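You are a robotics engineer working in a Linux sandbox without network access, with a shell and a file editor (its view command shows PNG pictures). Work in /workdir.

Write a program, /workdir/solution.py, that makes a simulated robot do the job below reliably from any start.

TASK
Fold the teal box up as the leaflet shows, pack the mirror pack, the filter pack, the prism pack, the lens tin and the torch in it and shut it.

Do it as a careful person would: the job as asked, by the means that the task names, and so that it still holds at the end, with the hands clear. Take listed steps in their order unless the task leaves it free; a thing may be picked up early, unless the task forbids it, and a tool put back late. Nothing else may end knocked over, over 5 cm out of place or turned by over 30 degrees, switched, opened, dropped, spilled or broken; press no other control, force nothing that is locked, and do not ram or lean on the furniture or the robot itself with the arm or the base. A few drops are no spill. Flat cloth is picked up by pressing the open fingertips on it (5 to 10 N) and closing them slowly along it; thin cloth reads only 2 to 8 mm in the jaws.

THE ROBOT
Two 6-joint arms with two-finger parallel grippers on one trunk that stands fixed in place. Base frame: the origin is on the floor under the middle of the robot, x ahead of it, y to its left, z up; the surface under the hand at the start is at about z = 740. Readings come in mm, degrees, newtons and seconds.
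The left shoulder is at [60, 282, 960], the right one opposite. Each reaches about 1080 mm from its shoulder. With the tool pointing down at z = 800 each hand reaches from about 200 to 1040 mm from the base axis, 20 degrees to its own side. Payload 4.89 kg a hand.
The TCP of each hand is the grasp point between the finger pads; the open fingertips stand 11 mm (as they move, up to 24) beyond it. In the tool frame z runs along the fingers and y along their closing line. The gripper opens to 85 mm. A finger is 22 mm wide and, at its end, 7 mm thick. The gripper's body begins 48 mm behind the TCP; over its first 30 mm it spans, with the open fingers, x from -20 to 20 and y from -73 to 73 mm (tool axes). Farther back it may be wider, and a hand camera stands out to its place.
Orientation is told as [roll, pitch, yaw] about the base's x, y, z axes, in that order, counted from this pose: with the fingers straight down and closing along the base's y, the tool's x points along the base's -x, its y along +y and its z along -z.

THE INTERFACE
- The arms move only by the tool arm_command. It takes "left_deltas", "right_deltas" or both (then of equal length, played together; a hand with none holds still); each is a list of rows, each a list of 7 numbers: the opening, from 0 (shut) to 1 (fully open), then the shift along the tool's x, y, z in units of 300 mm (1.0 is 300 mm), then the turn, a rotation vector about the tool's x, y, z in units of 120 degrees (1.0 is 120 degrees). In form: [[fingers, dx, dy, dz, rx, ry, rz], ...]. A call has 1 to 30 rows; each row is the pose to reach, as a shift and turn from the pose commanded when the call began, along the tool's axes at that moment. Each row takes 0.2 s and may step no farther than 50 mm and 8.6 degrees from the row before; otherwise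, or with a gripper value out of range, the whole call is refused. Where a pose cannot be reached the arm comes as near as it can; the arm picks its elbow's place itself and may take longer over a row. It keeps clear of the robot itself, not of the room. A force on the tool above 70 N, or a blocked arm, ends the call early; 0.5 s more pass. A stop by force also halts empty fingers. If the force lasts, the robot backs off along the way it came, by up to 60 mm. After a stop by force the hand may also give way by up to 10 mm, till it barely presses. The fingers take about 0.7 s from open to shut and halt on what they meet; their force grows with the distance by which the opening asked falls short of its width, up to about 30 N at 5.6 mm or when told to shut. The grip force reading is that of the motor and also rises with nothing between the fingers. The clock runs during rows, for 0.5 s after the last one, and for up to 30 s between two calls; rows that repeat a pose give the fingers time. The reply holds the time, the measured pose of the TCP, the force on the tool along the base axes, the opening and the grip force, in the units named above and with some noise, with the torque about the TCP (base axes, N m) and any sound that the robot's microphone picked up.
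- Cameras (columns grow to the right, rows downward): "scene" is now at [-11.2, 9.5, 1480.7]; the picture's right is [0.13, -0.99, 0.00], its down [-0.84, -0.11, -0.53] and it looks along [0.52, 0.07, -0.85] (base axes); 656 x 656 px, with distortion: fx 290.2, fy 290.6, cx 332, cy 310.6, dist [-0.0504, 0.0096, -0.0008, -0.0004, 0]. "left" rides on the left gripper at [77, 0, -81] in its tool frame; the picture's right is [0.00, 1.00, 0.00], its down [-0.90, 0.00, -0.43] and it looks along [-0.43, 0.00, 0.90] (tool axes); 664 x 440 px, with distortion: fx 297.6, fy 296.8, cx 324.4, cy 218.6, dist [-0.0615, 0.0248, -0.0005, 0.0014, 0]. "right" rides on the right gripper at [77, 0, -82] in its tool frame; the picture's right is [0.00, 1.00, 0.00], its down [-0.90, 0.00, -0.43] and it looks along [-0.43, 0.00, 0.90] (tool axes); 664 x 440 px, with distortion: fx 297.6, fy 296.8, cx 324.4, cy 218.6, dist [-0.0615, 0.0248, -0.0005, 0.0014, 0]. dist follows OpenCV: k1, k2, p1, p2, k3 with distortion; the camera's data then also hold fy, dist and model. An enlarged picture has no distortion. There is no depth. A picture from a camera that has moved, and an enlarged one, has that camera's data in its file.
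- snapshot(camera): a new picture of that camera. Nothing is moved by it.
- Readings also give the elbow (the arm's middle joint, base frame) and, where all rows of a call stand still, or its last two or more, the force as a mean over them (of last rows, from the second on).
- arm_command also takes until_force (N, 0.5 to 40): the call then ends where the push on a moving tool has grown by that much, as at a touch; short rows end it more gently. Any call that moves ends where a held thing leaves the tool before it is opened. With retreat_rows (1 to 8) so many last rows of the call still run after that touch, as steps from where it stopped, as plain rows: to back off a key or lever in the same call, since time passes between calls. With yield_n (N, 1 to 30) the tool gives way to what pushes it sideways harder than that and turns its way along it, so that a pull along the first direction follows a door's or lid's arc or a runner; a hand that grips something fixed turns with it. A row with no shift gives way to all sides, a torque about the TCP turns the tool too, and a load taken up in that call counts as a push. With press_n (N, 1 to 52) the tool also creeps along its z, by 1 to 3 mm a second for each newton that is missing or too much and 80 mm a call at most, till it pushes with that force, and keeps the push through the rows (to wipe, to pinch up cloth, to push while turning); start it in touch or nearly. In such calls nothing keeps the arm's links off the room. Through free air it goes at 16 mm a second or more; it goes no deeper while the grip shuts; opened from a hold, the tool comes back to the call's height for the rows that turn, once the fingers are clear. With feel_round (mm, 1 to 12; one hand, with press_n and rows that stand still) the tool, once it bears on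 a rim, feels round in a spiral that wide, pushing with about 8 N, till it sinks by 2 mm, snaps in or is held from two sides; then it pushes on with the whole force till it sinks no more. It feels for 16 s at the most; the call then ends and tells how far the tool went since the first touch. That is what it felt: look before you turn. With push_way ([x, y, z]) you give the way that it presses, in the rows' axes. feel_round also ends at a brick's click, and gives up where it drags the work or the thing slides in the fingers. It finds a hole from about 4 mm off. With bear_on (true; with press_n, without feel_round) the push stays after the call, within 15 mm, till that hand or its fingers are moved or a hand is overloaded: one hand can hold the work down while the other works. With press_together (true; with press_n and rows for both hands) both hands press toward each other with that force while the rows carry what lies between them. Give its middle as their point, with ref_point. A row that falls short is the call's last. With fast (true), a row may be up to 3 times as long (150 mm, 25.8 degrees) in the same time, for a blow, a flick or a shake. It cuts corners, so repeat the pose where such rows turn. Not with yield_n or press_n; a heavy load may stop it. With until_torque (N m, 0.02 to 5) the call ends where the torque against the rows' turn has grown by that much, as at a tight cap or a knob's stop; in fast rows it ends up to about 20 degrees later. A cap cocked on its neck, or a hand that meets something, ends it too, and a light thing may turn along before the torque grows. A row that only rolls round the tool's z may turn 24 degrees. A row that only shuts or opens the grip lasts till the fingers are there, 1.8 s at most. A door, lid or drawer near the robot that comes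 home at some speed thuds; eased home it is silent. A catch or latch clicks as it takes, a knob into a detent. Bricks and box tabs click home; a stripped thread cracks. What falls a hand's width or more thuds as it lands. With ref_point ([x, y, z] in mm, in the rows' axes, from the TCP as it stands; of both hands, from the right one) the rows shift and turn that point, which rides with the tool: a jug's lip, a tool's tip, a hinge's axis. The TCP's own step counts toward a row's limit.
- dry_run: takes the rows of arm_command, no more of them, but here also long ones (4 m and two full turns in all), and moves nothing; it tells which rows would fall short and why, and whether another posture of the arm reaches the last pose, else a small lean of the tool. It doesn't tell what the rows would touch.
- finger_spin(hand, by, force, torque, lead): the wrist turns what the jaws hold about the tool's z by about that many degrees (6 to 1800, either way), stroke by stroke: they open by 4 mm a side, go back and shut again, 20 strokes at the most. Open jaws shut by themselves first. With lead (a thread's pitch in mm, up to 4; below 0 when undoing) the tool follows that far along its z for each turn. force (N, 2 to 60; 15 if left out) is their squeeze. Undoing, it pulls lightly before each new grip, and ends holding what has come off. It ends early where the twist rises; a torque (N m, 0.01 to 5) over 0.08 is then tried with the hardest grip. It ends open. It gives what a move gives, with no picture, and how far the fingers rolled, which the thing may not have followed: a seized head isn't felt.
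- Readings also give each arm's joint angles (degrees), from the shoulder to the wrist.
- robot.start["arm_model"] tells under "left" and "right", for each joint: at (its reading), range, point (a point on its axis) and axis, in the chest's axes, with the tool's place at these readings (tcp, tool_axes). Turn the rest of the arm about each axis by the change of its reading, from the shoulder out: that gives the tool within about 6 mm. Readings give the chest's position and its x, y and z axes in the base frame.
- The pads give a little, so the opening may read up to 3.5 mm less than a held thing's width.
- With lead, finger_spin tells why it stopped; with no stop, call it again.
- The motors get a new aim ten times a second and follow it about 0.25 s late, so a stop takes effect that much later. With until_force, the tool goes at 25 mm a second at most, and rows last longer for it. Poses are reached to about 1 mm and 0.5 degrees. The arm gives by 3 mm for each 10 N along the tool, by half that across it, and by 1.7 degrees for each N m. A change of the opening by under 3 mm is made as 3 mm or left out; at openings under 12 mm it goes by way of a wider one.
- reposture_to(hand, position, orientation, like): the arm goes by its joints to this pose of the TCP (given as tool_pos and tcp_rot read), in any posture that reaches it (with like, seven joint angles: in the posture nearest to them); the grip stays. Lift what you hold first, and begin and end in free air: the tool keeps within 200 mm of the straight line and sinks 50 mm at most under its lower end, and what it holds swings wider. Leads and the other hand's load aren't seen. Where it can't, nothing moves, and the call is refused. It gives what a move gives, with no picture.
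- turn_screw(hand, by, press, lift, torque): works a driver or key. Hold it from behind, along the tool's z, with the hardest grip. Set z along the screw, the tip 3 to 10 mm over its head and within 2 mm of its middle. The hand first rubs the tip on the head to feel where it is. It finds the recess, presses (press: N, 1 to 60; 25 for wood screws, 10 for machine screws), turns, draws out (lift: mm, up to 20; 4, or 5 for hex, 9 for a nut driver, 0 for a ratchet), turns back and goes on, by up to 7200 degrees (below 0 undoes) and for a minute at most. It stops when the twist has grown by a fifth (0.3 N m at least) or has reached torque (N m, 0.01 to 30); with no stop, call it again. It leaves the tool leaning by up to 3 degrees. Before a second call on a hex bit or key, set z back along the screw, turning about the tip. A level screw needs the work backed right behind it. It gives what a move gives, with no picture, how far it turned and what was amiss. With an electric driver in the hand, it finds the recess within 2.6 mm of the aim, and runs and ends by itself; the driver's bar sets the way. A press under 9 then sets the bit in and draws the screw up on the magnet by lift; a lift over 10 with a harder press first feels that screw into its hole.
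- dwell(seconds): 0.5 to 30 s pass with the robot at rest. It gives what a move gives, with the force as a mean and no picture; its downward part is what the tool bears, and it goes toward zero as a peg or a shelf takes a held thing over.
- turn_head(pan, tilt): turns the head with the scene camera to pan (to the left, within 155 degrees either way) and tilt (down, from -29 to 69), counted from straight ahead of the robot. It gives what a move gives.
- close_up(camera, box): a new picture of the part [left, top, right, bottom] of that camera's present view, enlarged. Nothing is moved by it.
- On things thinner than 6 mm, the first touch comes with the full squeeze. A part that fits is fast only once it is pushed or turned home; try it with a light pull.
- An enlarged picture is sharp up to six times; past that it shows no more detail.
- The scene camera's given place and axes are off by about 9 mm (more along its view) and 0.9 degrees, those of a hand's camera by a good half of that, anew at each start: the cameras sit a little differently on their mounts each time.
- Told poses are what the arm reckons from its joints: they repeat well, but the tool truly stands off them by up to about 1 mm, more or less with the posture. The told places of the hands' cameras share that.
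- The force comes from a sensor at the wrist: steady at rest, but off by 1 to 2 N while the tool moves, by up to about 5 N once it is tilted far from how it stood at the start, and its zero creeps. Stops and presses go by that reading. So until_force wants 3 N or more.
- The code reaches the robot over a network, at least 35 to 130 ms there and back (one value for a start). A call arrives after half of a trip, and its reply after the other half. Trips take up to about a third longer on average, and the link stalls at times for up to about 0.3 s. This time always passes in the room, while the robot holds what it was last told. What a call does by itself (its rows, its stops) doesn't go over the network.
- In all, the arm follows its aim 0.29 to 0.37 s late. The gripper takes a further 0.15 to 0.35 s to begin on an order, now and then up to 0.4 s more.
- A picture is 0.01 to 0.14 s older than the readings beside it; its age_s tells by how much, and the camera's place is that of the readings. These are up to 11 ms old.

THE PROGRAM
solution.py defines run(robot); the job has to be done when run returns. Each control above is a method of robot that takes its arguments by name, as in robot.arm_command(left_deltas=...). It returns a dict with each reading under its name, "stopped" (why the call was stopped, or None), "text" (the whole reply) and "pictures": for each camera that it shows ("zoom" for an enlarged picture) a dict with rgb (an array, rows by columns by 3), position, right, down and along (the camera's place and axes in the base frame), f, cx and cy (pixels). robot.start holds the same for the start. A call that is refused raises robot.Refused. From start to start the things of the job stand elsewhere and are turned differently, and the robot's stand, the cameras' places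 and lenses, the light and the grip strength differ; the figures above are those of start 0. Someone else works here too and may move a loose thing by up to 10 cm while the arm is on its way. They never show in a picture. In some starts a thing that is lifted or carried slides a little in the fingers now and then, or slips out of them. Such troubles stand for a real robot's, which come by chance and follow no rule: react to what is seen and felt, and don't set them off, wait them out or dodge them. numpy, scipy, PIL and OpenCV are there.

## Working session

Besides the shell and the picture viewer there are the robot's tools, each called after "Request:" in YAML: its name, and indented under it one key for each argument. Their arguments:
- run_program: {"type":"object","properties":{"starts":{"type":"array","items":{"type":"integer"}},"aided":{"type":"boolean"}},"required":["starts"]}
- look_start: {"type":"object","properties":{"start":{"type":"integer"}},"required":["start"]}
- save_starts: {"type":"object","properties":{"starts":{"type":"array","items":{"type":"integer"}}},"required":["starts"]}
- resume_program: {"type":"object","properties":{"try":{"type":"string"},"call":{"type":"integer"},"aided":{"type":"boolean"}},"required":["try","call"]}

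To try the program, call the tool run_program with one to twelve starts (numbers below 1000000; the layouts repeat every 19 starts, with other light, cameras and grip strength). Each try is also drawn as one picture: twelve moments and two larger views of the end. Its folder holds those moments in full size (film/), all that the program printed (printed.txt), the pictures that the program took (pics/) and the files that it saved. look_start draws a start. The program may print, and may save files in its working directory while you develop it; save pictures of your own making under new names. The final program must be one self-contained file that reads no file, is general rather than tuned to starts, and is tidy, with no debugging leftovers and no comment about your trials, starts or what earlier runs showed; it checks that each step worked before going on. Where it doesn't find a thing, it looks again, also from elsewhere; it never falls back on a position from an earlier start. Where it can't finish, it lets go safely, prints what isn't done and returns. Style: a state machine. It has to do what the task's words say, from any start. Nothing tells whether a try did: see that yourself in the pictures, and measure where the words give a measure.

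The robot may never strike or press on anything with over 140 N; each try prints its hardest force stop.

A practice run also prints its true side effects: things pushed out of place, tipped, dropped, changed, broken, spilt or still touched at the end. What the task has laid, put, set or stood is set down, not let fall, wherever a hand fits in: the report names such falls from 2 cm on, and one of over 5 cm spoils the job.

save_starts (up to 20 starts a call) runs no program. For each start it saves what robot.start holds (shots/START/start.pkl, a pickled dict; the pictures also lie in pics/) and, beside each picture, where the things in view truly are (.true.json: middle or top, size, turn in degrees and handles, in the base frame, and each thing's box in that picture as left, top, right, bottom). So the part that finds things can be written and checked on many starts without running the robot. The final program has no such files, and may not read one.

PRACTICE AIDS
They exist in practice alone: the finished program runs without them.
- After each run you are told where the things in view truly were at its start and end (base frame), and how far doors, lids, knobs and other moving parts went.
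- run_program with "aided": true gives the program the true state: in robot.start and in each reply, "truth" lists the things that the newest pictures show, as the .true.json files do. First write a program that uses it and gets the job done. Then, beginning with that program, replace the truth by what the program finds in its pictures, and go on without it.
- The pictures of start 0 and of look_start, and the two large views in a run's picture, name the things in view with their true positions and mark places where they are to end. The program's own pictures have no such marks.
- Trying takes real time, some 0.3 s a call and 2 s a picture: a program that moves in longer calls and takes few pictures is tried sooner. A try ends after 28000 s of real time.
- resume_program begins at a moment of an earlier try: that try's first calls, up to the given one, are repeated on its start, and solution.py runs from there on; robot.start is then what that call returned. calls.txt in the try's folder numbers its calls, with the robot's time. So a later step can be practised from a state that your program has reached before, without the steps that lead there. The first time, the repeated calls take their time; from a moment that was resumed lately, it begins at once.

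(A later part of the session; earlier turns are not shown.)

```bash
cd /workdir && ls && wc -l dev/final/*
```

```text
__pycache__
dev
pics
runs
shots
solution.py
start0
   63 dev/final/00_head.py
  119 dev/final/10_model.py
  208 dev/final/20_vision.py
   99 dev/final/30_goods.py
  178 dev/final/40_arms.py
  118 dev/final/50_poses.py
  712 dev/final/60_job.py
 1497 total
```

```bash
cd /workdir && cat dev/final/00_head.py dev/final/10_model.py dev/final/50_poses.py
```

```text
"""Fold the teal mailer box as its leaflet shows, pack the five goods in it and shut it.

Lengths are in mm, angles in degrees and forces in N.  The box frame has its origin on the
table under the middle of the box's floor: u points to the lid, v to the left and w up.
A hand's pose is that of the end of its shut fingertips.
"""
import itertools
import re
from collections import Counter, namedtuple
from enum import Enum

import cv2
import numpy as np
from scipy.optimize import least_squares
from scipy.spatial.transform import Rotation

TABLE = 740.0
HANDS = ("left", "right")
SIGN = {"left": 1, "right": -1}
OTHER = {"left": "right", "right": "left"}
X, Y, Z = np.eye(3)


# ---------------------------------------------------------------------------- geometry

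def vec(*numbers):
    return np.array(numbers, float)


def unit(v):
    return v / np.linalg.norm(v)


def cos_sin(angle):
    return np.cos(np.radians(angle)), np.sin(np.radians(angle))


def wrap(angle, period=360.0):
    return (angle + period / 2) % period - period / 2


def turn(axis, angle):
    """The rotation by an angle about a unit axis."""
    c, s = cos_sin(angle)
    x, y, z = axis
    return c * np.eye(3) + s * np.array([[0, -z, y], [z, 0, -x], [-y, x, 0]]) + (1 - c) * np.outer(axis, axis)


def rotation_vector(matrix):
    return np.degrees(Rotation.from_matrix(matrix).as_rotvec())


def rotation(vector):
    return Rotation.from_rotvec(np.radians(vector)).as_matrix()


def axes_from(x, z):
    """Tool axes with the fingers along z and the camera's side as near to x as can be."""
    z = unit(z)
    x = unit(x - z * (x @ z))
    return np.column_stack([x, np.cross(z, x), z])


# ---------------------------------------------------------------------------- the box

CARD = 2.8
HALF_LENGTH, HALF_WIDTH = 91.5, 86.5
WALL = 48.1
EAR_HINGE = 88.0
LID_HINGE = HALF_LENGTH + WALL
LID_LENGTH = 172.9
FLAP_HINGE = LID_HINGE + LID_LENGTH
WING_HINGE = 82.0
FRONT_EDGE, FLAP_EDGE = 195.3, 353.5

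# A panel of the flat blank: the panel it hangs on, the way from the crease to the free edge,
# its outline (ending on the crease) and the outline's edges that are creases, not cuts.
Panel = namedtuple("Panel", "parent out outline creases")


def blank_panels():
    def across(half):
        return half + [(u, -v) for u, v in reversed(half)]

    panels = {
        "floor": Panel(None, None, across([(-HALF_LENGTH, HALF_WIDTH), (HALF_LENGTH, HALF_WIDTH)]), (0, 1, 2)),
        "front wall": Panel("floor", -X, across([(-HALF_LENGTH, 88), (-139.3, 88)]), (1,)),
        "wall top": Panel("front wall", -X, across([(-139.3, 84), (-146.3, 84)]), (1,)),
        "inner wall": Panel("wall top", -X, across(
            [(-146.3, 84), (-192.5, 80.5), (-192.5, 67), (-FRONT_EDGE, 64), (-FRONT_EDGE, 32), (-192.5, 29)]), ()),
        "back wall": Panel("floor", X, across([(HALF_LENGTH, 88), (LID_HINGE, 88)]), (1,)),
        "lid": Panel("back wall", X, across([(LID_HINGE, WING_HINGE), (FLAP_HINGE, WING_HINGE)]), (0, 1, 2)),
        "flap": Panel("lid", X, across([(FLAP_HINGE, 78), (FLAP_EDGE, 65)]), ()),
    }
    side = [(-EAR_HINGE, HALF_WIDTH), (-EAR_HINGE, 134.8), (EAR_HINGE, 134.8), (EAR_HINGE, HALF_WIDTH)]
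    wing = [(146.5, WING_HINGE), (153, 97), (170, 110.5), (193, 121.8), (292, 121.8), (307, WING_HINGE)]
    for name, s in SIGN.items():
        panels[f"{name} side"] = Panel("floor", s * Y, [(u, s * v) for u, v in side], (0, 2))
        panels[f"{name} wing"] = Panel("lid", s * Y, [(u, s * v) for u, v in wing], ())
        for end, e, tip in (("front", -1, 147.5), ("back", 1, 144.5)):
            ear = [(EAR_HINGE, 90.5), (tip, 90.5), (tip, 122), (tip - 19, 133), (EAR_HINGE, 133)]
            panels[f"{name} {end} ear"] = Panel(f"{name} side", e * X, [(e * u, s * v) for u, v in ear], ())
    return panels


PANELS = blank_panels()
HINGES = [name for name in PANELS if name != "floor"]
PLACE = ["x", "y", "heading"]


def hangs_on(name, hinge):
    return name is not None and (name == hinge or hangs_on(PANELS[name].parent, hinge))


def contains(outline, points):
    """Which of the points lie in an outline."""
    (u0, v0), (u1, v1) = np.array(outline).T, np.roll(outline, -1, 0).T
    u, v = points[:, :1], points[:, 1:2]
    crossed = ((v0 > v) != (v1 > v)) & (u < u0 + (u1 - u0) * (v - v0) / (v1 - v0 + 1e-9))
    return crossed.sum(1) % 2 == 1


def sample_panels(spacing=7.0):
    """Points along all outlines: their panel, place, tangent and outward way, and whether they are on a cut."""
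    rows = []
    for index, panel in enumerate(PANELS.values()):
        corners = np.array([(u, v, 0.0) for u, v in panel.outline])
        for k, (a, b) in enumerate(zip(corners, np.roll(corners, -1, 0))):
            tangent = unit(b - a)
            outward = np.cross(tangent, Z)
            outward *= -1 if contains(panel.outline, ((a + b) / 2 + outward)[None])[0] else 1
            count = max(1, int(np.linalg.norm(b - a) / spacing))
            cut = k not in panel.creases and k < len(corners) - 1
            rows += [(index, a + (b - a) * (i + 0.5) / count, tangent, outward, cut) for i in range(count)]
    return [np.array(column) for column in zip(*rows)]


EDGE_PANEL, EDGE_POINT, EDGE_TANGENT, EDGE_OUTWARD, EDGE_CUT = sample_panels()


class Box(dict):
    """The box's place on the table and the angle of each crease, from flat."""

    def changed(self, values):
        return Box({**self, **values})

    @property
    def origin(self):
        return vec(self["x"], self["y"], TABLE)

    @property
    def axes(self):
        return turn(Z, self["heading"])

    def to_base(self, points):
        return np.asarray(points, float) @ self.axes.T + self.origin

    def to_box(self, points):
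        return (np.asarray(points, float) - self.origin) @ self.axes

    def frames(self):
        """For each panel, the rotation and shift that take its flat middle plane to the base frame."""
        frames = {}
        for name, panel in PANELS.items():
            if panel.parent is None:
                frames[name] = self.axes, self.origin + Z * CARD / 2
                continue
            axes, shift = frames[panel.parent]
            fold = turn(vec(panel.out[1], -panel.out[0], 0), self[name])
            crease = vec(*panel.outline[0], 0)
            frames[name] = axes @ fold, shift + axes @ (crease - fold @ crease)
        return tuple(np.array(part) for part in zip(*frames.values()))

    def outline_points(self):
        axes, shifts = self.frames()
        return each_times(axes[EDGE_PANEL], EDGE_POINT) + shifts[EDGE_PANEL]


def each_times(matrices, vectors):
    return np.einsum("nij,nj->ni", matrices, vectors)


# ---------------------------------------------------------------------------- poses in the box frame

def placed(box, pose):
    """A pose of the box frame in the base frame."""
    return Pose(box.to_base(pose.tip), box.axes @ pose.axes, pose.opening)


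def holding_pose(u, v, toward, lean):
    """The shut fingertips on the box's floor, the hand leaning out of the other's way."""
    return Pose(vec(u, v, CARD + HALF_FINGER * cos_sin(lean)[1]), upright(toward + 180, lean, toward), 0.0)


class Crease(namedtuple("Crease", "point out length camera_side")):
    """A crease of the flat blank, on whose panel the open hand works with the narrow faces of both fingers."""

    def pose(self, first, second=None):
        """The fingertips at these (distance, height) from the crease."""
        first, second = (self.out * distance + Z * height for distance, height in (first, second or first))
        y = -self.camera_side * unit(FINGER_SPAN * np.cross(Z, self.out) + first - second)
        x = unit(np.cross(Z, y))
        middle = self.point + (first + second) / 2 + self.out * HALF_FINGER
        return fingers_at(middle, np.column_stack([x, y, np.cross(x, y)]), OPEN)

    def under(self, angle, radius, drop):
        """The fingertips under the panel's edge as it swings up."""
        c, s = cos_sin(angle)
        return self.pose((radius * c + s * CARD / 2, radius * s - drop))

    def over(self, angle, radius, height=0.0):
        """The fingertips on the outside of a panel that is bent past the upright about a crease at a height."""
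        c, s = cos_sin(angle)
        return self.pose((radius * c + s * CARD / 2, height + radius * s + (1 - c) * CARD / 2))


def side_crease(side, u=0.0):
    return Crease(vec(u, SIGN[side] * HALF_WIDTH, 0), SIGN[side] * Y, 48.3, 1)


FRONT_CREASE = Crease(-HALF_LENGTH * X, -X, FRONT_EDGE - HALF_LENGTH, 1)
LID_CREASE = Crease(LID_HINGE * X, X, FLAP_EDGE - LID_HINGE, -1)


def ear_pose(side, end, angle, last):
    """The shut fingers behind an ear of a raised side, turned as they are to be at the last angle."""
    def way(angle):
        c, s = cos_sin(angle)
        return vec(end * c, -SIGN[side] * s, 0)

    push, normal = way(last + 90), way(angle + 90)
    axes = axes_from(-push, 0.09 * push - Z)
    thickness = HALF_FINGER * abs(axes[:, 0] @ normal) + 13 * abs(axes[:, 1] @ normal) + CARD / 2
    return Pose(vec(end * EAR_HINGE, SIGN[side] * 87.5, 15) + 42 * way(angle) - thickness * normal, axes, 0.0)


# The inner pad's u, the fingertips' w and the opening that roll the inner wall down.
ROLL = [(-100, 82, 60), (-63, 71, 55), (-55, 55, 55), (-54.5, 42.4, 55), (-55.5, 40, 44), (-59.6, 32.5, 35),
        (-61, 20, 32), (-65, 13, 28), (-70, 10, 23), (-75, 10, 18), (-80, 10, 13)]


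def astride_pose(u, w, opening):
    """The fingers astride the front wall, the inner one's pad at u."""
    return fingers_at(vec(u - opening / 2, -10, w), upright(90), opening)


def lid_frame(wall, lid):
    """The middle of the lid's crease, the way along the lid and the way off its inner face."""
    c, s = cos_sin(wall)
    crease = vec(HALF_LENGTH + WALL * c, 0, CARD / 2 + WALL * s)
    c, s = cos_sin(wall + lid)
    return crease, vec(c, 0, s), vec(-s, 0, c)


def wing_pinch(side, wall, lid, angle, opening, slant):
    """A wing at an angle between the pads, the hand slanting toward the lid's free end."""
    crease, along, inward = lid_frame(wall, lid)
    out = vec(*cos_sin(angle)) @ (SIGN[side] * Y, inward)
    c, s = cos_sin(slant)
    tip = crease + 120 * along + SIGN[side] * WING_HINGE * Y + (14 + HALF_FINGER * s) * out
    return Pose(tip, axes_from(out, -c * out - s * along), opening)


def flap_pinch(wall, lid, angle, opening):
    """The flap at an angle between the pads, the hand slanting to the left."""
    crease, along, inward = lid_frame(wall, lid)
    out = vec(*cos_sin(angle)) @ (along, inward)
    c, s = cos_sin(35)
    return Pose(crease + LID_LENGTH * along + 20 * Y + (14 + HALF_FINGER * s) * out,
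                axes_from(Y, -c * out - s * Y), opening)


def corner_pose(crease, out, inward, up, angle, depth, slant):
    """One fingertip on the lid's outside and one on that of a tab, which hangs on a crease at an angle."""
    c, s = cos_sin(angle)
    reach = depth * c + s * CARD / 2
    c, s = cos_sin(35)
    opening = (depth + CARD / 2) / s
    across, down = out * c + inward * s, inward * c - out * s
    middle = crease + out * (reach - opening * c) - inward * CARD / 2 + across * opening / 2
    c, s = cos_sin(slant)
    return fingers_at(middle - 9 * abs(s) * down, axes_from(up * c + down * s, down * c - up * s), opening)


def wing_corner(side, wall, lid, angle, slant=0.0, place=120.0):
    crease, along, inward = lid_frame(wall, lid)
    out = SIGN[side] * Y
    return corner_pose(crease + place * along + WING_HINGE * out, out, inward, along, angle, 25, slant)


def flap_corner(wall, lid, angle):
    crease, along, inward = lid_frame(wall, lid)
    return corner_pose(crease + LID_LENGTH * along - 30 * Y, along, inward, -Y, angle, 26, 35)


def back_stop_pose(u, w):
    """The open fingers behind the back wall."""
    return fingers_at(vec(u + 10, -10, w), upright(0, 25, 0), OPEN)
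```

```bash
cd /workdir && cat dev/final/60_job.py
```

```text
# ---------------------------------------------------------------------------- the job

EARS = [(side, end) for side in ("right", "left") for end in ("front", "back")]
FOLDING_PLACE = (515.0, 288.0)
PACKING_PLACE = (440.0, 290.0)
LOOKOUTS = [(400, -110), (530, -110), (400, 100), (300, -60), (430, -300), (400, 290), (300, 150)]
SPRUNG_OPEN = {"back wall": 43, "lid": 33, "left wing": 72, "right wing": 72, "flap": 72}
SETTING_TIME = 10
LEAST_WIDTH = 10


class Job:
    """The robot's skills with the box, and what is known of the box and the goods."""

    def __init__(self, robot):
        self.robot, self.arms = robot, Arms(robot)
        self.mounts = {hand: np.zeros(6) for hand in HANDS}
        self.box, self.expected, self.table_views = None, {}, []
        self.packed, self.astray = set(), {}
        self.misses, self.wrong_sightings = Counter(), Counter()
        self.flap_went_down = False

    # ------------------------------------------------------------------------ moving about the box

    def placed(self, pose):
        return placed(self.box, pose)

    def go(self, hand, *poses, **how):
        self.arms.move({hand: [self.placed(pose) for pose in poses]}, **how)

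    def go_both(self, *pairs, **how):
        self.arms.move({hand: [self.placed(pose) for pose in way] for hand, way in zip(HANDS, zip(*pairs))}, **how)

    def headroom(self):
        return max(self.box.outline_points()[:, 2].max() + 50, TABLE + 110)

    def travel(self, hand, pose, height=None):
        self.arms.travel(hand, self.placed(pose), self.headroom() if height is None else TABLE + height)

    def park(self, hand):
        x, y = (450, 570) if hand == "left" else (440, min(self.box["y"], 290) - 350)
        pose = Pose(vec(x, y, TABLE + 190), upright(bearing(hand, self.box.origin)), OPEN)
        self.arms.travel(hand, pose, self.headroom() if hand == "left" else TABLE + 130)

    def clear_hands(self):
        """Park the right hand; the left one goes first where it is over it."""
        if self.arms.pose["right"].tip[2] < min(TABLE + 100, self.arms.pose["left"].tip[2]):
            self.park("left")
        self.park("right")

    def let_go(self):
        """Free both hands of whatever they pinch or press; a good is set down first."""
        for hand in HANDS:
            pose, width = self.arms.pose[hand], self.arms.opening(hand)
            if pose.opening == 0 and width > LEAST_WIDTH:
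                self.arms.touch(hand, at_height(pose, TABLE))
            if pose.opening == 0 and width > 1.5:
                self.arms.grip(hand, max(30.0, width + 8))
            self.arms.move({hand: [backed(self.arms.pose[hand], 45)]}, step=15, rest=1)
            self.arms.resync(hand)

    # ------------------------------------------------------------------------ looking

    def view(self, camera):
        picture = self.robot.snapshot(camera=camera)["pictures"][camera]
        return View(camera, picture, self.mounts.get(camera, np.zeros(6)))

    def view_from(self, hand, tip, yaw, height=None):
        middle = bearing(hand, tip)
        pose = Pose(tip, upright(middle + np.clip(wrap(yaw - middle), -155, 155)), OPEN)
        self.arms.travel(hand, pose, height or tip[2])
        return self.view(hand)

    def search_table(self, box):
        """Roughly where the box is, by the head's camera; the head turns where it doesn't see it."""
        for pan in (None, 15, 40, -10):
            if pan is not None:
                self.arms.note(self.robot.turn_head(pan=pan, tilt=58))
            found, score = search_place(self.view("scene"), box.changed({"x": 520, "y": 200}), 400, 180)
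            if score > 0.55:
                return found
        raise Trouble("the box is not in sight")

    def find_blank(self):
        """Find the flat blank, and from views of it how the cameras sit on the hands."""
        box = self.box = self.search_table(Box(dict.fromkeys(PLACE + HINGES, 0.0)))
        self.park("right")
        views = [self.view_from("left", box.to_base((75, 0, 290)), box["heading"] - 90)]
        x, y, _ = box.to_base((FLAP_EDGE - FRONT_EDGE) * X)
        guesses = box, box.changed({"x": x, "y": y, "heading": wrap(box["heading"] + 180)})
        box = best_match(views, [fit(views, search_place(views[0], guess, 120, 18)[0]) for guess in guesses], reach=4.0)
        views += [self.view_from("left", box.to_base((150, 0, 200)), box["heading"]),
                  self.view_from("left", box.to_base((0, 0, 220)), box["heading"] + 90)]
        self.park("left")
        middle = box.to_base(50 * X)
        views += [self.view_from("right", middle + (-20, -140, 250), 90),
                  self.view_from("right", middle + (-60, -60, 190), 0),
                  self.view_from("right", box.to_base((-60, -80, 100)), 20)]
        box = fit(views, box, mounts=self.mounts)
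        if min(agreement([view], box).mean() for view in views) < 0.7:
            raise Trouble("the views of the blank don't agree")
        self.box, self.table_views = box, views

    def inspect(self):
        """Clear the hands and measure the box: its place, the creases just worked on and what is in it."""
        self.clear_hands()
        for _ in range(3):
            shape = self.box.to_box(self.box.changed(self.expected).outline_points())
            (front, _, _), (back, _, top) = shape.min(0), shape.max(0)
            height = max(240, top + 60, self.headroom() - TABLE)
            views = [self.view_from("left", self.box.to_base((u, v, height)), self.box["heading"] + yaw)
                     for u, v, yaw in (((front + back) / 2, 25, -90), (front + 115, 0, 0))]
            box = measure(views, self.box, self.expected)
            if agreement(views, box).mean() < 0.6:
                box = self.measure_afresh(views)
            if agreement(views, box).mean() >= 0.6:
                self.box, self.expected = box, {}
                self.check_goods(views)
                return
            self.park("left")
            self.box = self.search_table(self.box)
        raise Trouble("the box doesn't look as it should")

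    def measure_afresh(self, views):
        """Measure a box that is not as expected: it may have been moved, or its lid may have sprung open."""
        boxes = []
        for expected in [self.expected] + [SPRUNG_OPEN] * bool(self.box["flap"] > 45):
            places = [search_place(views[0], box, 130, 42)[0] for box in (self.box, self.box.changed(expected))]
            boxes += [measure(views, box, expected) for box in (self.box, *places)]
        return best_match(views, boxes)

    def confirm(self, hand):
        """Check, from where a hand is about to work, that the box has not been moved."""
        views = [self.view(hand)]
        guesses = self.box, search_place(views[0], self.box, 100, 12)[0]
        box = best_match(views, [fit(views, guess, reaches=(8, 5, 3)) for guess in guesses], reach=3.0)
        if agreement(views, box, reach=3.0).mean() < 0.25 or np.linalg.norm(box.origin - self.box.origin) > 10:
            raise Trouble("the box is not where it was")

    def check_goods(self, views):
        """Note which goods the views show on their spots in the open box, and which lie astray in it."""
        self.astray = {}
        if self.box["flap"] < 50 or self.box["back wall"] > 65:
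            return
        for name, view in itertools.product(GOODS, views):
            sighting = find_good(view, GOODS[name], self.box.to_base(CARD * Z), 75)
            if sighting and np.abs(self.box.to_box(sighting.middle)[:2]).max() < 80:
                self.astray[name] = sighting
        for name, sighting in list(self.astray.items()):
            self.packed.discard(name)
            if self.is_on_spot(sighting) or self.misses[name] > 3:
                self.packed.add(name)
                del self.astray[name]

    def is_on_spot(self, sighting):
        askew = 0 if sighting.heading is None else wrap(sighting.heading - self.box["heading"], 180)
        return np.linalg.norm(self.box.to_box(sighting.middle)[:2] - sighting.good.spot) < 9 and abs(askew) < 20

    # ------------------------------------------------------------------------ moving the box

    def is_at(self, place):
        return np.linalg.norm(self.box.origin[:2] - place) < 10 and abs(self.box["heading"]) < 4

    def finger_room(self, box, crease):
        """How much of the table, where the fingers come down beside a flat panel, is taken."""
        spots = [crease.point + crease.out * (crease.length + d) + np.cross(Z, crease.out) * t
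                 for d in range(8, 42, 6) for t in range(-60, 61, 10)]
        return obstructed(self.table_views, box.to_base(spots)).mean()

    def second_side_place(self):
        """The folding place, or one farther left where the right hand would have no room there."""
        def crowding(place):
            return round(self.finger_room(self.box.changed(dict(zip(PLACE, (*place, 0)))), side_crease("right")), 2)

        places = [vec(*FOLDING_PLACE) + vec(-4, 16) * k for k in range(4)]
        return min(places, key=crowding) if "right" in self.flat_sides() else places[0]

    def sliding_way(self, place, pinch):
        """The box's places on a way to a place that sweeps over least of what else is on the table."""
        start, goal = vec(*(self.box[key] for key in PLACE)), vec(*place, 0)
        shape = self.box.to_box(self.box.outline_points()) * (1.04, 1.08, 0)

        def way(x, y, turned):
            via = vec(*(start + goal)[:2] / 2 + (x, y), start[2] * (1 - turned))
            stations = np.vstack([np.linspace(start, via, 6)[1:], np.linspace(via, goal, 6)[1:]])
            return [self.box.changed(dict(zip(PLACE, station))) for station in stations]

        def cost(via):
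            boxes = way(*via)
            nearest = min(np.linalg.norm(from_shoulder("left", box.to_base(pinch.tip))) for box in boxes)
            swept = obstructed(self.table_views, np.array([box.to_base(shape) for box in boxes])).sum()
            return swept + max(0, 320 - nearest) * 10 + np.hypot(*via[:2]) / 20 + 6 * abs(via[2] - 0.5)

        return way(*min(itertools.product((-50, 0, 50), (0, 40, 80), (0.1, 0.5, 0.9)), key=cost))

    def slide_box(self, place):
        """Take the box by a raised side and slide it to a place."""
        side = "left" if self.box["left side"] > 70 else "right"
        lean = 30 * cos_sin(self.box[f"{side} side"])[0]
        pinch = Pose(vec(40, SIGN[side] * (HALF_WIDTH + 0.5), 18), upright(0), 0.0)
        beside = shifted(pinch, SIGN[side] * lean * Y)._replace(opening=32.0)
        self.travel("left", shifted(beside, 60 * Z))
        self.confirm("left")
        self.go("left", shifted(beside, 40 * Z))
        if self.arms.touch("left", self.placed(beside), 4.0):
            raise Trouble("the fingers don't get astride the side")
        self.go("left", pinch, rest=1)
        if not 1.5 < self.arms.opening("left") < 6:
            raise Trouble("the side is not in the fingers")
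        boxes = self.sliding_way(place, pinch)
        self.box = boxes[-1]
        way = [placed(box, shifted(pinch, 2 * Z)) for box in boxes] + [self.placed(pinch)]
        self.arms.move({"left": way}, step=20, swing=5)
        self.arms.grip("left", 32.0)

    # ------------------------------------------------------------------------ folding

    def hold_down(self, holder, hold, force, hover):
        """Pin the floor with one hand and bring the other to hover over its work."""
        worker = OTHER[holder]
        goals = {holder: shifted(hold, 60 * Z), worker: hover}
        for hand in HANDS:
            self.travel(hand, goals[hand], None if hand == "left" else 130)
        if not self.arms.touch(holder, self.placed(shifted(hold, -6 * Z)), 4.0):
            raise Trouble("the floor of the box is not felt")
        if abs(self.arms.pose[holder].tip[2] - TABLE - hold.tip[2]) > 4:
            raise Trouble("the finger has met something else than the floor")
        self.arms.bear_down(holder, force)
        self.confirm(worker)

    def pry_up(self, hand, crease, angle, push):
        """Get both fingertips under a panel's edge; returns the crease as felt and how far in they are.

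        One finger lifts the edge by friction while the other waits on the table, then they change over.
        """
        edge = crease.length
        self.go(hand, crease.pose((edge + 7, 12)))
        if not self.arms.touch(hand, self.placed(crease.pose((edge + 7, -5)))):
            raise Trouble("the table is not felt")
        level = self.arms.pose[hand].tip[2] - self.placed(crease.pose((edge + 7, 0))).tip[2]
        if level > 2.2:
            raise Trouble("the fingers have come down on something")
        crease = crease._replace(point=crease.point + level * Z)
        near, far = edge - push * GIVE, edge + 4
        if edge * cos_sin(angle)[1] > 5:
            self.go(hand, crease.pose((near, 0.5)), step=3)
            return crease, near
        self.go(hand, crease.pose((edge + 5, -0.4), (edge + 12, 0.8)), step=4, rest=1)
        unloaded = self.arms.force(hand)
        self.go(hand, crease.pose((near, -0.4), (far, 0.8)), step=2, rest=1)
        felt = (self.arms.force(hand) - unloaded) @ self.box.axes @ crease.out
        slack = np.clip((push - felt) * GIVE, -1.5, 2.5)
        near, far = near - slack, far - slack
        self.go(hand, crease.pose((near, -0.4), (far, 0.8)), step=1, rest=1)
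        self.go(hand, crease.pose((near, 6), (far, 0.5)), step=1, rest=1)
        for places in (((near, 6), (far, 6)), ((far, 0.5), (near, 0.5))):
            self.go(hand, *(crease.pose(place, (near, 0.5)) for place in places), step=1, swing=1.5, rest=1)
        return crease, near

    def flat_sides(self):
        return [side for side in HANDS if self.box[f"{side} side"] < 72]

    def side_plan(self, lifter, side, u):
        crease = side_crease(side, u)
        return lifter, side, crease, holding_pose(u / 2, -30 * SIGN[side], -90 * SIGN[side], 20)

    def raise_first_side(self):
        """Raise the side that has room beside it and that the arms reach where the blank lies."""
        plans = [self.side_plan("left" if (self.box.axes @ Y)[1] * SIGN[side] > 0 else "right", side, u)
                 for side in HANDS for u in (0, 28, -28)]

        def cost(plan):
            lifter, _, crease, _ = plan
            reach = np.linalg.norm(from_shoulder(lifter, self.box.to_base(crease.pose((55, 0)).tip)))
            return 20 * self.finger_room(self.box, crease) + abs(crease.point[0]) / 200 + abs(reach - 560) / 1000

        for hand in HANDS:
            self.park(hand)
        for lifter, side, crease, hold in sorted(plans, key=cost):
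            poses = {lifter: [crease.pose((55, 130)), crease.pose((62, -5)), crease.over(152, 40)],
                     OTHER[lifter]: [shifted(hold, 60 * Z), hold, hold]}
            ways = {hand: route(hand, self.arms.pose[hand], self.placed(way[0]), TABLE + 130)[1:]
                    + [self.placed(pose) for pose in way[1:]] for hand, way in poses.items()}
< truncated lines 284-407 >
...f not 1.5 < self.arms.grip("left", 0.0) < 6:
            raise Trouble("the panel is not in the fingers")

    def unpinch(self):
        self.arms.grip("left", 30.0)
        self.arms.move({"left": [backed(self.arms.pose["left"], 75)]})

    def raise_back_wall(self):
        """Swing the back wall upright by the lid's left wing."""
        wall, lid = self.box["back wall"], self.box["lid"]
        self.expected = {"back wall": 41, "lid": lid + 3, "left wing": 14}
        self.hold_under_lid()
        self.pinch(wing_pinch("left", wall, lid, 15, 44.0, 45))
        self.go("left", *(wing_pinch("left", angle, lid, 15, 0.0, 45) for angle in np.linspace(wall, 90, 14)), rest=1)
        self.arms.wait(SETTING_TIME)
        self.go("left", *(wing_pinch("left", angle, lid + 4, 15, 0.0, 45) for angle in range(80, 39, -10)))
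        self.unpinch()

    def flat_wings(self):
        return [side for side in HANDS if self.box[f"{side} wing"] < 58]

    def fold_wing(self):
        side = self.flat_wings()[0]
        wall, lid, start = self.box["back wall"], self.box["lid"], self.box[f"{side} wing"]
        slant = 45 if side == "left" else 50
        self.expected = {"back wall": wall, "lid": lid, f"{side} wing": 70}
        self.hold_under_lid()
        self.pinch(wing_pinch(side, wall, lid, start, 50.0, slant))
        self.go("left", *(wing_pinch(side, wall, lid, a, 0.0, slant) for a in np.linspace(start, 128, 9)), rest=1)
        self.arms.wait(3)
        self.go("left", *(wing_pinch(side, wall, lid, a, 0.0, slant) for a in (110, 90, 70)))
        self.unpinch()

    def fold_flap(self):
        """Roll the flap inward; the lid is let down meanwhile, to keep the wrist in its range."""
        wall, lid, start = self.box["back wall"], self.box["lid"], self.box["flap"]
        self.expected = {"back wall": 34, "lid": 24, "flap": 73}

        def rolled(angle, lowered):
            return flap_pinch(wall + (25 - wall) * lowered, lid + (12.5 - lid) * lowered, angle, 0.0)

        self.hold_under_lid()
        self.pinch(flap_pinch(wall, lid, start, 50.0))
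        self.go("left", *(rolled(start + (125 - start) * part, part) for part in np.linspace(0, 1, 8)), rest=1)
        self.arms.wait(SETTING_TIME)
        self.go("left", rolled(110, 0.88), rolled(90, 0.7), rolled(74, 0.3))
        self.unpinch()

    # ------------------------------------------------------------------------ packing

    def unpacked(self):
        return [name for name in GOODS if name not in self.packed]

    def search_good(self, name):
        """Look for a good from one lookout after another; a sighting that proved wrong shifts their order."""
        for x, y in np.roll(LOOKOUTS, -self.wrong_sightings[name], 0):
            view = self.view_from("right", vec(x, y, TABLE + 280), 0)
            sighting = find_good(view, GOODS[name], vec(x + 20, y, TRAY), 280)
            if sighting:
                return sighting._replace(middle=resting_point(view, sighting))
        raise Trouble(f"the {name} is not in sight")

    def look_closely(self, name, near, hover):
        """Find a good under a hovering pose; where glare hides it, look from beside that pose and come back."""
        for shift in ((0, 0, 0), (0, 70, 30), (0, -70, 30), (-60, 0, 30)):
            self.arms.travel("right", shifted(hover, shift), hover.tip[2] + shift[2])
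            sighting = find_good(self.view("right"), GOODS[name], near, 25)
            if sighting:
                if any(shift):
                    self.arms.travel("right", hover, hover.tip[2])
                return sighting
        self.wrong_sightings[name] += 1
        raise Trouble(f"the {name} is not where it was")

    def take(self, name, sighting, by_its_ends):
        """Pick a good up after a last look from right over it; returns how it lay."""
        for _ in range(4):
            good, aimed = sighting.good, sighting
            heading = self.box["heading"] if aimed.heading is None else aimed.heading
            span = good.length if by_its_ends else good.width
            yaw = 10 + wrap(heading + 90 * by_its_ends - 10, 180)
            grasp = fingers_at(aimed.middle + (good.height - 12) * Z, upright(yaw), span)._replace(opening=span + 16)
            sighting = self.look_closely(name, aimed.middle, shifted(grasp, 55 * Z))
            turned = 0 if sighting.heading is None else wrap(sighting.heading - heading, 180)
            if np.linalg.norm(sighting.middle - aimed.middle) < 2.5 and abs(turned) < 3 and sighting.good == good:
                break
        self.misses[name] += 1
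        if self.arms.touch("right", shifted(grasp, sighting.middle - aimed.middle)):
            raise Trouble(f"the fingers don't get round the {name}")
        if self.arms.grip("right", 0.0) < LEAST_WIDTH:
            raise Trouble(f"the {name} is not in the fingers")
        self.misses[name] = 0
        return sighting

    def carry(self, pose):
        self.arms.move({"right": [pose]}, step=25, swing=6, rest=1)
        if self.arms.opening("right") < LEAST_WIDTH:
            raise Trouble("a good has slipped out of the fingers")

    def set_down(self, pose):
        """Lower a good till it stands, and open the fingers."""
        self.arms.touch("right", shifted(pose, -7 * Z))
        self.arms.grip("right", self.arms.opening("right") + 7)

    def pack_good(self):
        """Carry the next good low over the table, lift it over the wall and set it down on its spot.

        One that the fingers didn't get round is taken by its ends and first laid on the free table.
        """
        name = self.unpacked()[0]
        by_its_ends = self.misses[name] % 2 == 1
        self.park("left")
        sighting = self.astray.get(name) or self.search_good(name)
        if self.is_on_spot(sighting):
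            self.packed.add(name)
            return
        foot, _, good = self.take(name, sighting, by_its_ends)
        grasp = self.arms.pose["right"]
        hold = grasp.tip[2] - foot[2]
        low, high = TABLE + hold + 35, TABLE + hold + 60
        from_outside = self.box.to_box(foot)[1] < -HALF_WIDTH
        self.carry(at_height(grasp, low if from_outside else high))
        if by_its_ends:
            free = self.placed(Pose(vec(0, -155, hold), upright(90), 0.0))
            self.carry(at_height(free, self.arms.pose["right"].tip[2]))
            self.set_down(free)
            return
        if from_outside:
            self.carry(at_height(self.placed(Pose(vec(good.spot[0], -135, 0), upright(0), 0.0)), low))
        spot = self.aim_at_spot(good, hold)
        self.carry(at_height(self.arms.pose["right"], high))
        self.carry(at_height(spot, high))
        self.set_down(spot)

    def aim_at_spot(self, good, hold):
        """The pose that puts a good on its spot, by how the box stands and how the good sits in the fingers."""
        self.confirm("right")
        pose = self.arms.pose["right"]
        foot = pose.tip - hold * Z
        held = find_good(self.view("right"), good, foot, 15) or Sighting(foot, None, good)
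        askew = 0 if held.heading is None else np.clip(wrap(held.heading - wrist_yaw("right", pose), 180), -12, 12)
        slid = np.clip((held.middle - foot) @ pose.axes[:, 0], -12, 12)
        spot = self.placed(Pose(vec(*good.spot, CARD + hold), upright(-askew), 0.0))
        return shifted(spot, -slid * spot.axes[:, 0])

    # ------------------------------------------------------------------------ shutting

    def lid_angle(self):
        return self.box["back wall"] + self.box["lid"]

    def flap_is_in(self):
        return self.lid_angle() > (165 if self.flap_went_down else 169)

    def is_shut(self):
        return self.lid_angle() > 175 and self.box["flap"] > 45

    def guide_wings_in(self):
        """Bring the lid over with a hand on each corner, pressing the wings in so that they enter the box."""
        def corner(side, wall, lid, wing):
            slant = np.interp(wall + lid, (48, 66, 86, 104, 118, 128, 136), (68, 60, 45, 30, 15, 5, 0))
            return wing_corner(side, wall, lid, wing, slant, np.interp(wall + lid, (48, 104), (100, 120)))

        wall, lid = min(self.box["back wall"] - 2, 60), min(self.box["lid"] - 8, 44)
        self.expected = {"back wall": 89, "lid": 70, "left wing": 88, "right wing": 88}
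        self.travel("left", shifted(corner("left", wall, lid, 40), 65 * Y))
        self.go("left", corner("left", wall, lid, 58), step=20)
        stages = [stage for stage in ((40, 26), (50, 36), (60, 44)) if sum(stage) >= wall + lid]
        self.go("left", *(corner("left", *stage, 58) for stage in stages), step=15, rest=1)
        self.travel("right", shifted(corner("right", 58, 42, 40), -45 * Y), 200)
        self.go("right", corner("right", 60, 44, 58), step=20, rest=1)
        try:
            for stage in ((62, 45), (70, 48), (76, 52), (80, 56), (83, 60), (85, 65), (86, 70)):
                self.go_both([corner(side, *stage, 94) for side in HANDS], step=7, rest=1)
                if max(np.linalg.norm(self.arms.force(hand)) for hand in HANDS) > 20:
                    raise Trouble("a wing has caught on a side")
            for stage in ((86, 73, 70), (86, 78, 60)):
                self.go_both([corner(side, *stage) for side in HANDS], step=6, rest=1)
        finally:
            self.arms.move({hand: [backed(self.arms.pose[hand], 50)] for hand in HANDS}, step=20)

    def tuck_flap(self):
        """Hold the lid down, set the left hand behind the box, bend the flap in and lower it behind the front wall."""
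        lid = self.lid_angle() - 90
        level = np.clip(lid - 3, 68, 75)
        self.expected = {"back wall": 89, "lid": 81, "flap": 94}
        self.flap_went_down = False
        self.travel("left", back_stop_pose(120, 110))
        self.go("left", back_stop_pose(115, 36))
        way = [flap_corner(89, lid - 4, 55), flap_corner(90, level, 60)]
        self.travel("right", backed(way[0], 45), 180)
        self.go("right", *way, step=10, rest=1)
        self.go("left", back_stop_pose(HALF_LENGTH + 0.4, 36), step=5, rest=1)
        unloaded = self.arms.force("right")
        for stage in ((level, 80), (level, 95), (level, 108), (level / 2 + 39, 106), (78, 106), (80.5, 106)):
            way.append(flap_corner(90, *stage))
            self.go("right", way[-1], step=6, rest=1)
            if np.linalg.norm(self.arms.force("right") - unloaded) > 11:
                self.go("right", *reversed(way), step=6)
                raise Trouble("the flap has caught on the front wall")
        self.flap_went_down = True
        self.go("right", flap_corner(90, 80.5, 88), step=6, rest=1)
        self.arms.move({"right": [backed(self.arms.pose["right"], 45)]}, step=20)
        self.go("left", back_stop_pose(112, 40), step=5)

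    def press_lid(self):
        self.expected = {"back wall": 88, "lid": 92, "flap": 88}
        press = Pose(vec(-65, 0, 54), upright(90, 20, -100), 0.0)
        self.park("left")
        self.travel("right", shifted(press, 45 * Z), 110)
        self.arms.touch("right", self.placed(press), 14.0)
        self.arms.wait(2)
        self.arms.rise("right", TABLE + 110)


# ---------------------------------------------------------------------------- the state machine

class State(Enum):
    FIND_BLANK = "finding the blank"
    FIRST_SIDE = "raising the first side"
    SECOND_SIDE = "raising the second side"
    EARS = "folding the ears in"
    FRONT_WALL = "raising the front wall"
    ROLL = "rolling the front wall in and locking its tabs"
    LID = "lifting the lid"
    BACK_WALL = "raising the back wall"
    WINGS = "folding the wings"
    FLAP = "folding the flap"
    PACK = "packing the goods"
    WINGS_IN = "guiding the wings into the box"
    FLAP_IN = "tucking the flap in"
    SHUT = "pressing the lid shut"


ORDER = list(State)


def folding_place(job):
    return FOLDING_PLACE


def packing_place(job):
    return PACKING_PLACE


# What a state does, how often it may do so, where the box has to stand for it and how to tell that it is done.
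Rule = namedtuple("Rule", "action attempts place is_done")
RULES = {
    State.FIND_BLANK: Rule(Job.find_blank, 4, None, lambda job: bool(job.table_views)),
    State.FIRST_SIDE: Rule(Job.raise_first_side, 6, None, lambda job: len(job.flat_sides()) < 2),
    State.SECOND_SIDE: Rule(Job.raise_second_side, 8, Job.second_side_place, lambda job: not job.flat_sides()),
    State.EARS: Rule(Job.fold_ears, 8, folding_place, lambda job: not job.open_ears()),
    State.FRONT_WALL: Rule(Job.raise_front_wall, 6, folding_place, lambda job: job.box["front wall"] > 30),
    State.ROLL: Rule(Job.roll_front_wall, 5, folding_place, Job.front_is_locked),
    State.LID: Rule(Job.lift_lid, 8, packing_place, lambda job: job.lid_angle() > 14),
    State.BACK_WALL: Rule(Job.raise_back_wall, 5, packing_place, lambda job: job.box["back wall"] > 26),
    State.WINGS: Rule(Job.fold_wing, 7, packing_place, lambda job: not job.flat_wings()),
    State.FLAP: Rule(Job.fold_flap, 5, packing_place, lambda job: job.box["flap"] > 58),
    State.PACK: Rule(Job.pack_good, 20, packing_place, lambda job: not job.unpacked()),
    State.WINGS_IN: Rule(Job.guide_wings_in, 4, packing_place, lambda job: job.lid_angle() > 138),
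    State.FLAP_IN: Rule(Job.tuck_flap, 5, None, Job.flap_is_in),
    State.SHUT: Rule(Job.press_lid, 3, None, Job.is_shut),
}


def attempt(job, action, *arguments):
    """Run an action; where it goes wrong, say why and free the hands."""
    try:
        action(job, *arguments)
        return True
    except (Trouble, job.robot.Refused) as trouble:
        print(f"{action.__name__}: {trouble}")
    try:
        job.let_go()
    except (Trouble, job.robot.Refused) as trouble:
        print(f"let_go: {trouble}")
    return False


def step(job, state):
    """Do a state's action once, or first bring the box to its place; then look at what came of it."""
    rule = RULES[state]
    if rule.place and not job.is_at(rule.place(job)):
        attempt(job, Job.slide_box, rule.place(job))
    else:
        attempt(job, rule.action)
    return state is State.FIND_BLANK or any(attempt(job, Job.inspect) for _ in range(2))


def next_state(job, state):
    """The first state from this one on that is not done; a lid that has come open again leads back."""
    first = min(ORDER.index(state), ORDER.index(State.WINGS_IN))
    return next((state for state in ORDER[first:] if not RULES[state].is_done(job)), None)


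def run(robot):
    job, attempts = Job(robot), Counter()
    state = next_state(job, ORDER[0])
    while state and attempts[state] < RULES[state].attempts and step(job, state):
        attempts[state] += 1
        state = next_state(job, state)
    for hand in HANDS if job.box else ():
        attempt(job, Job.park, hand)
    if state:
        print("Not done: " + "; ".join(left.value for left in ORDER[ORDER.index(state):]) + ".")
    else:
        print("The box is packed and shut.")
```

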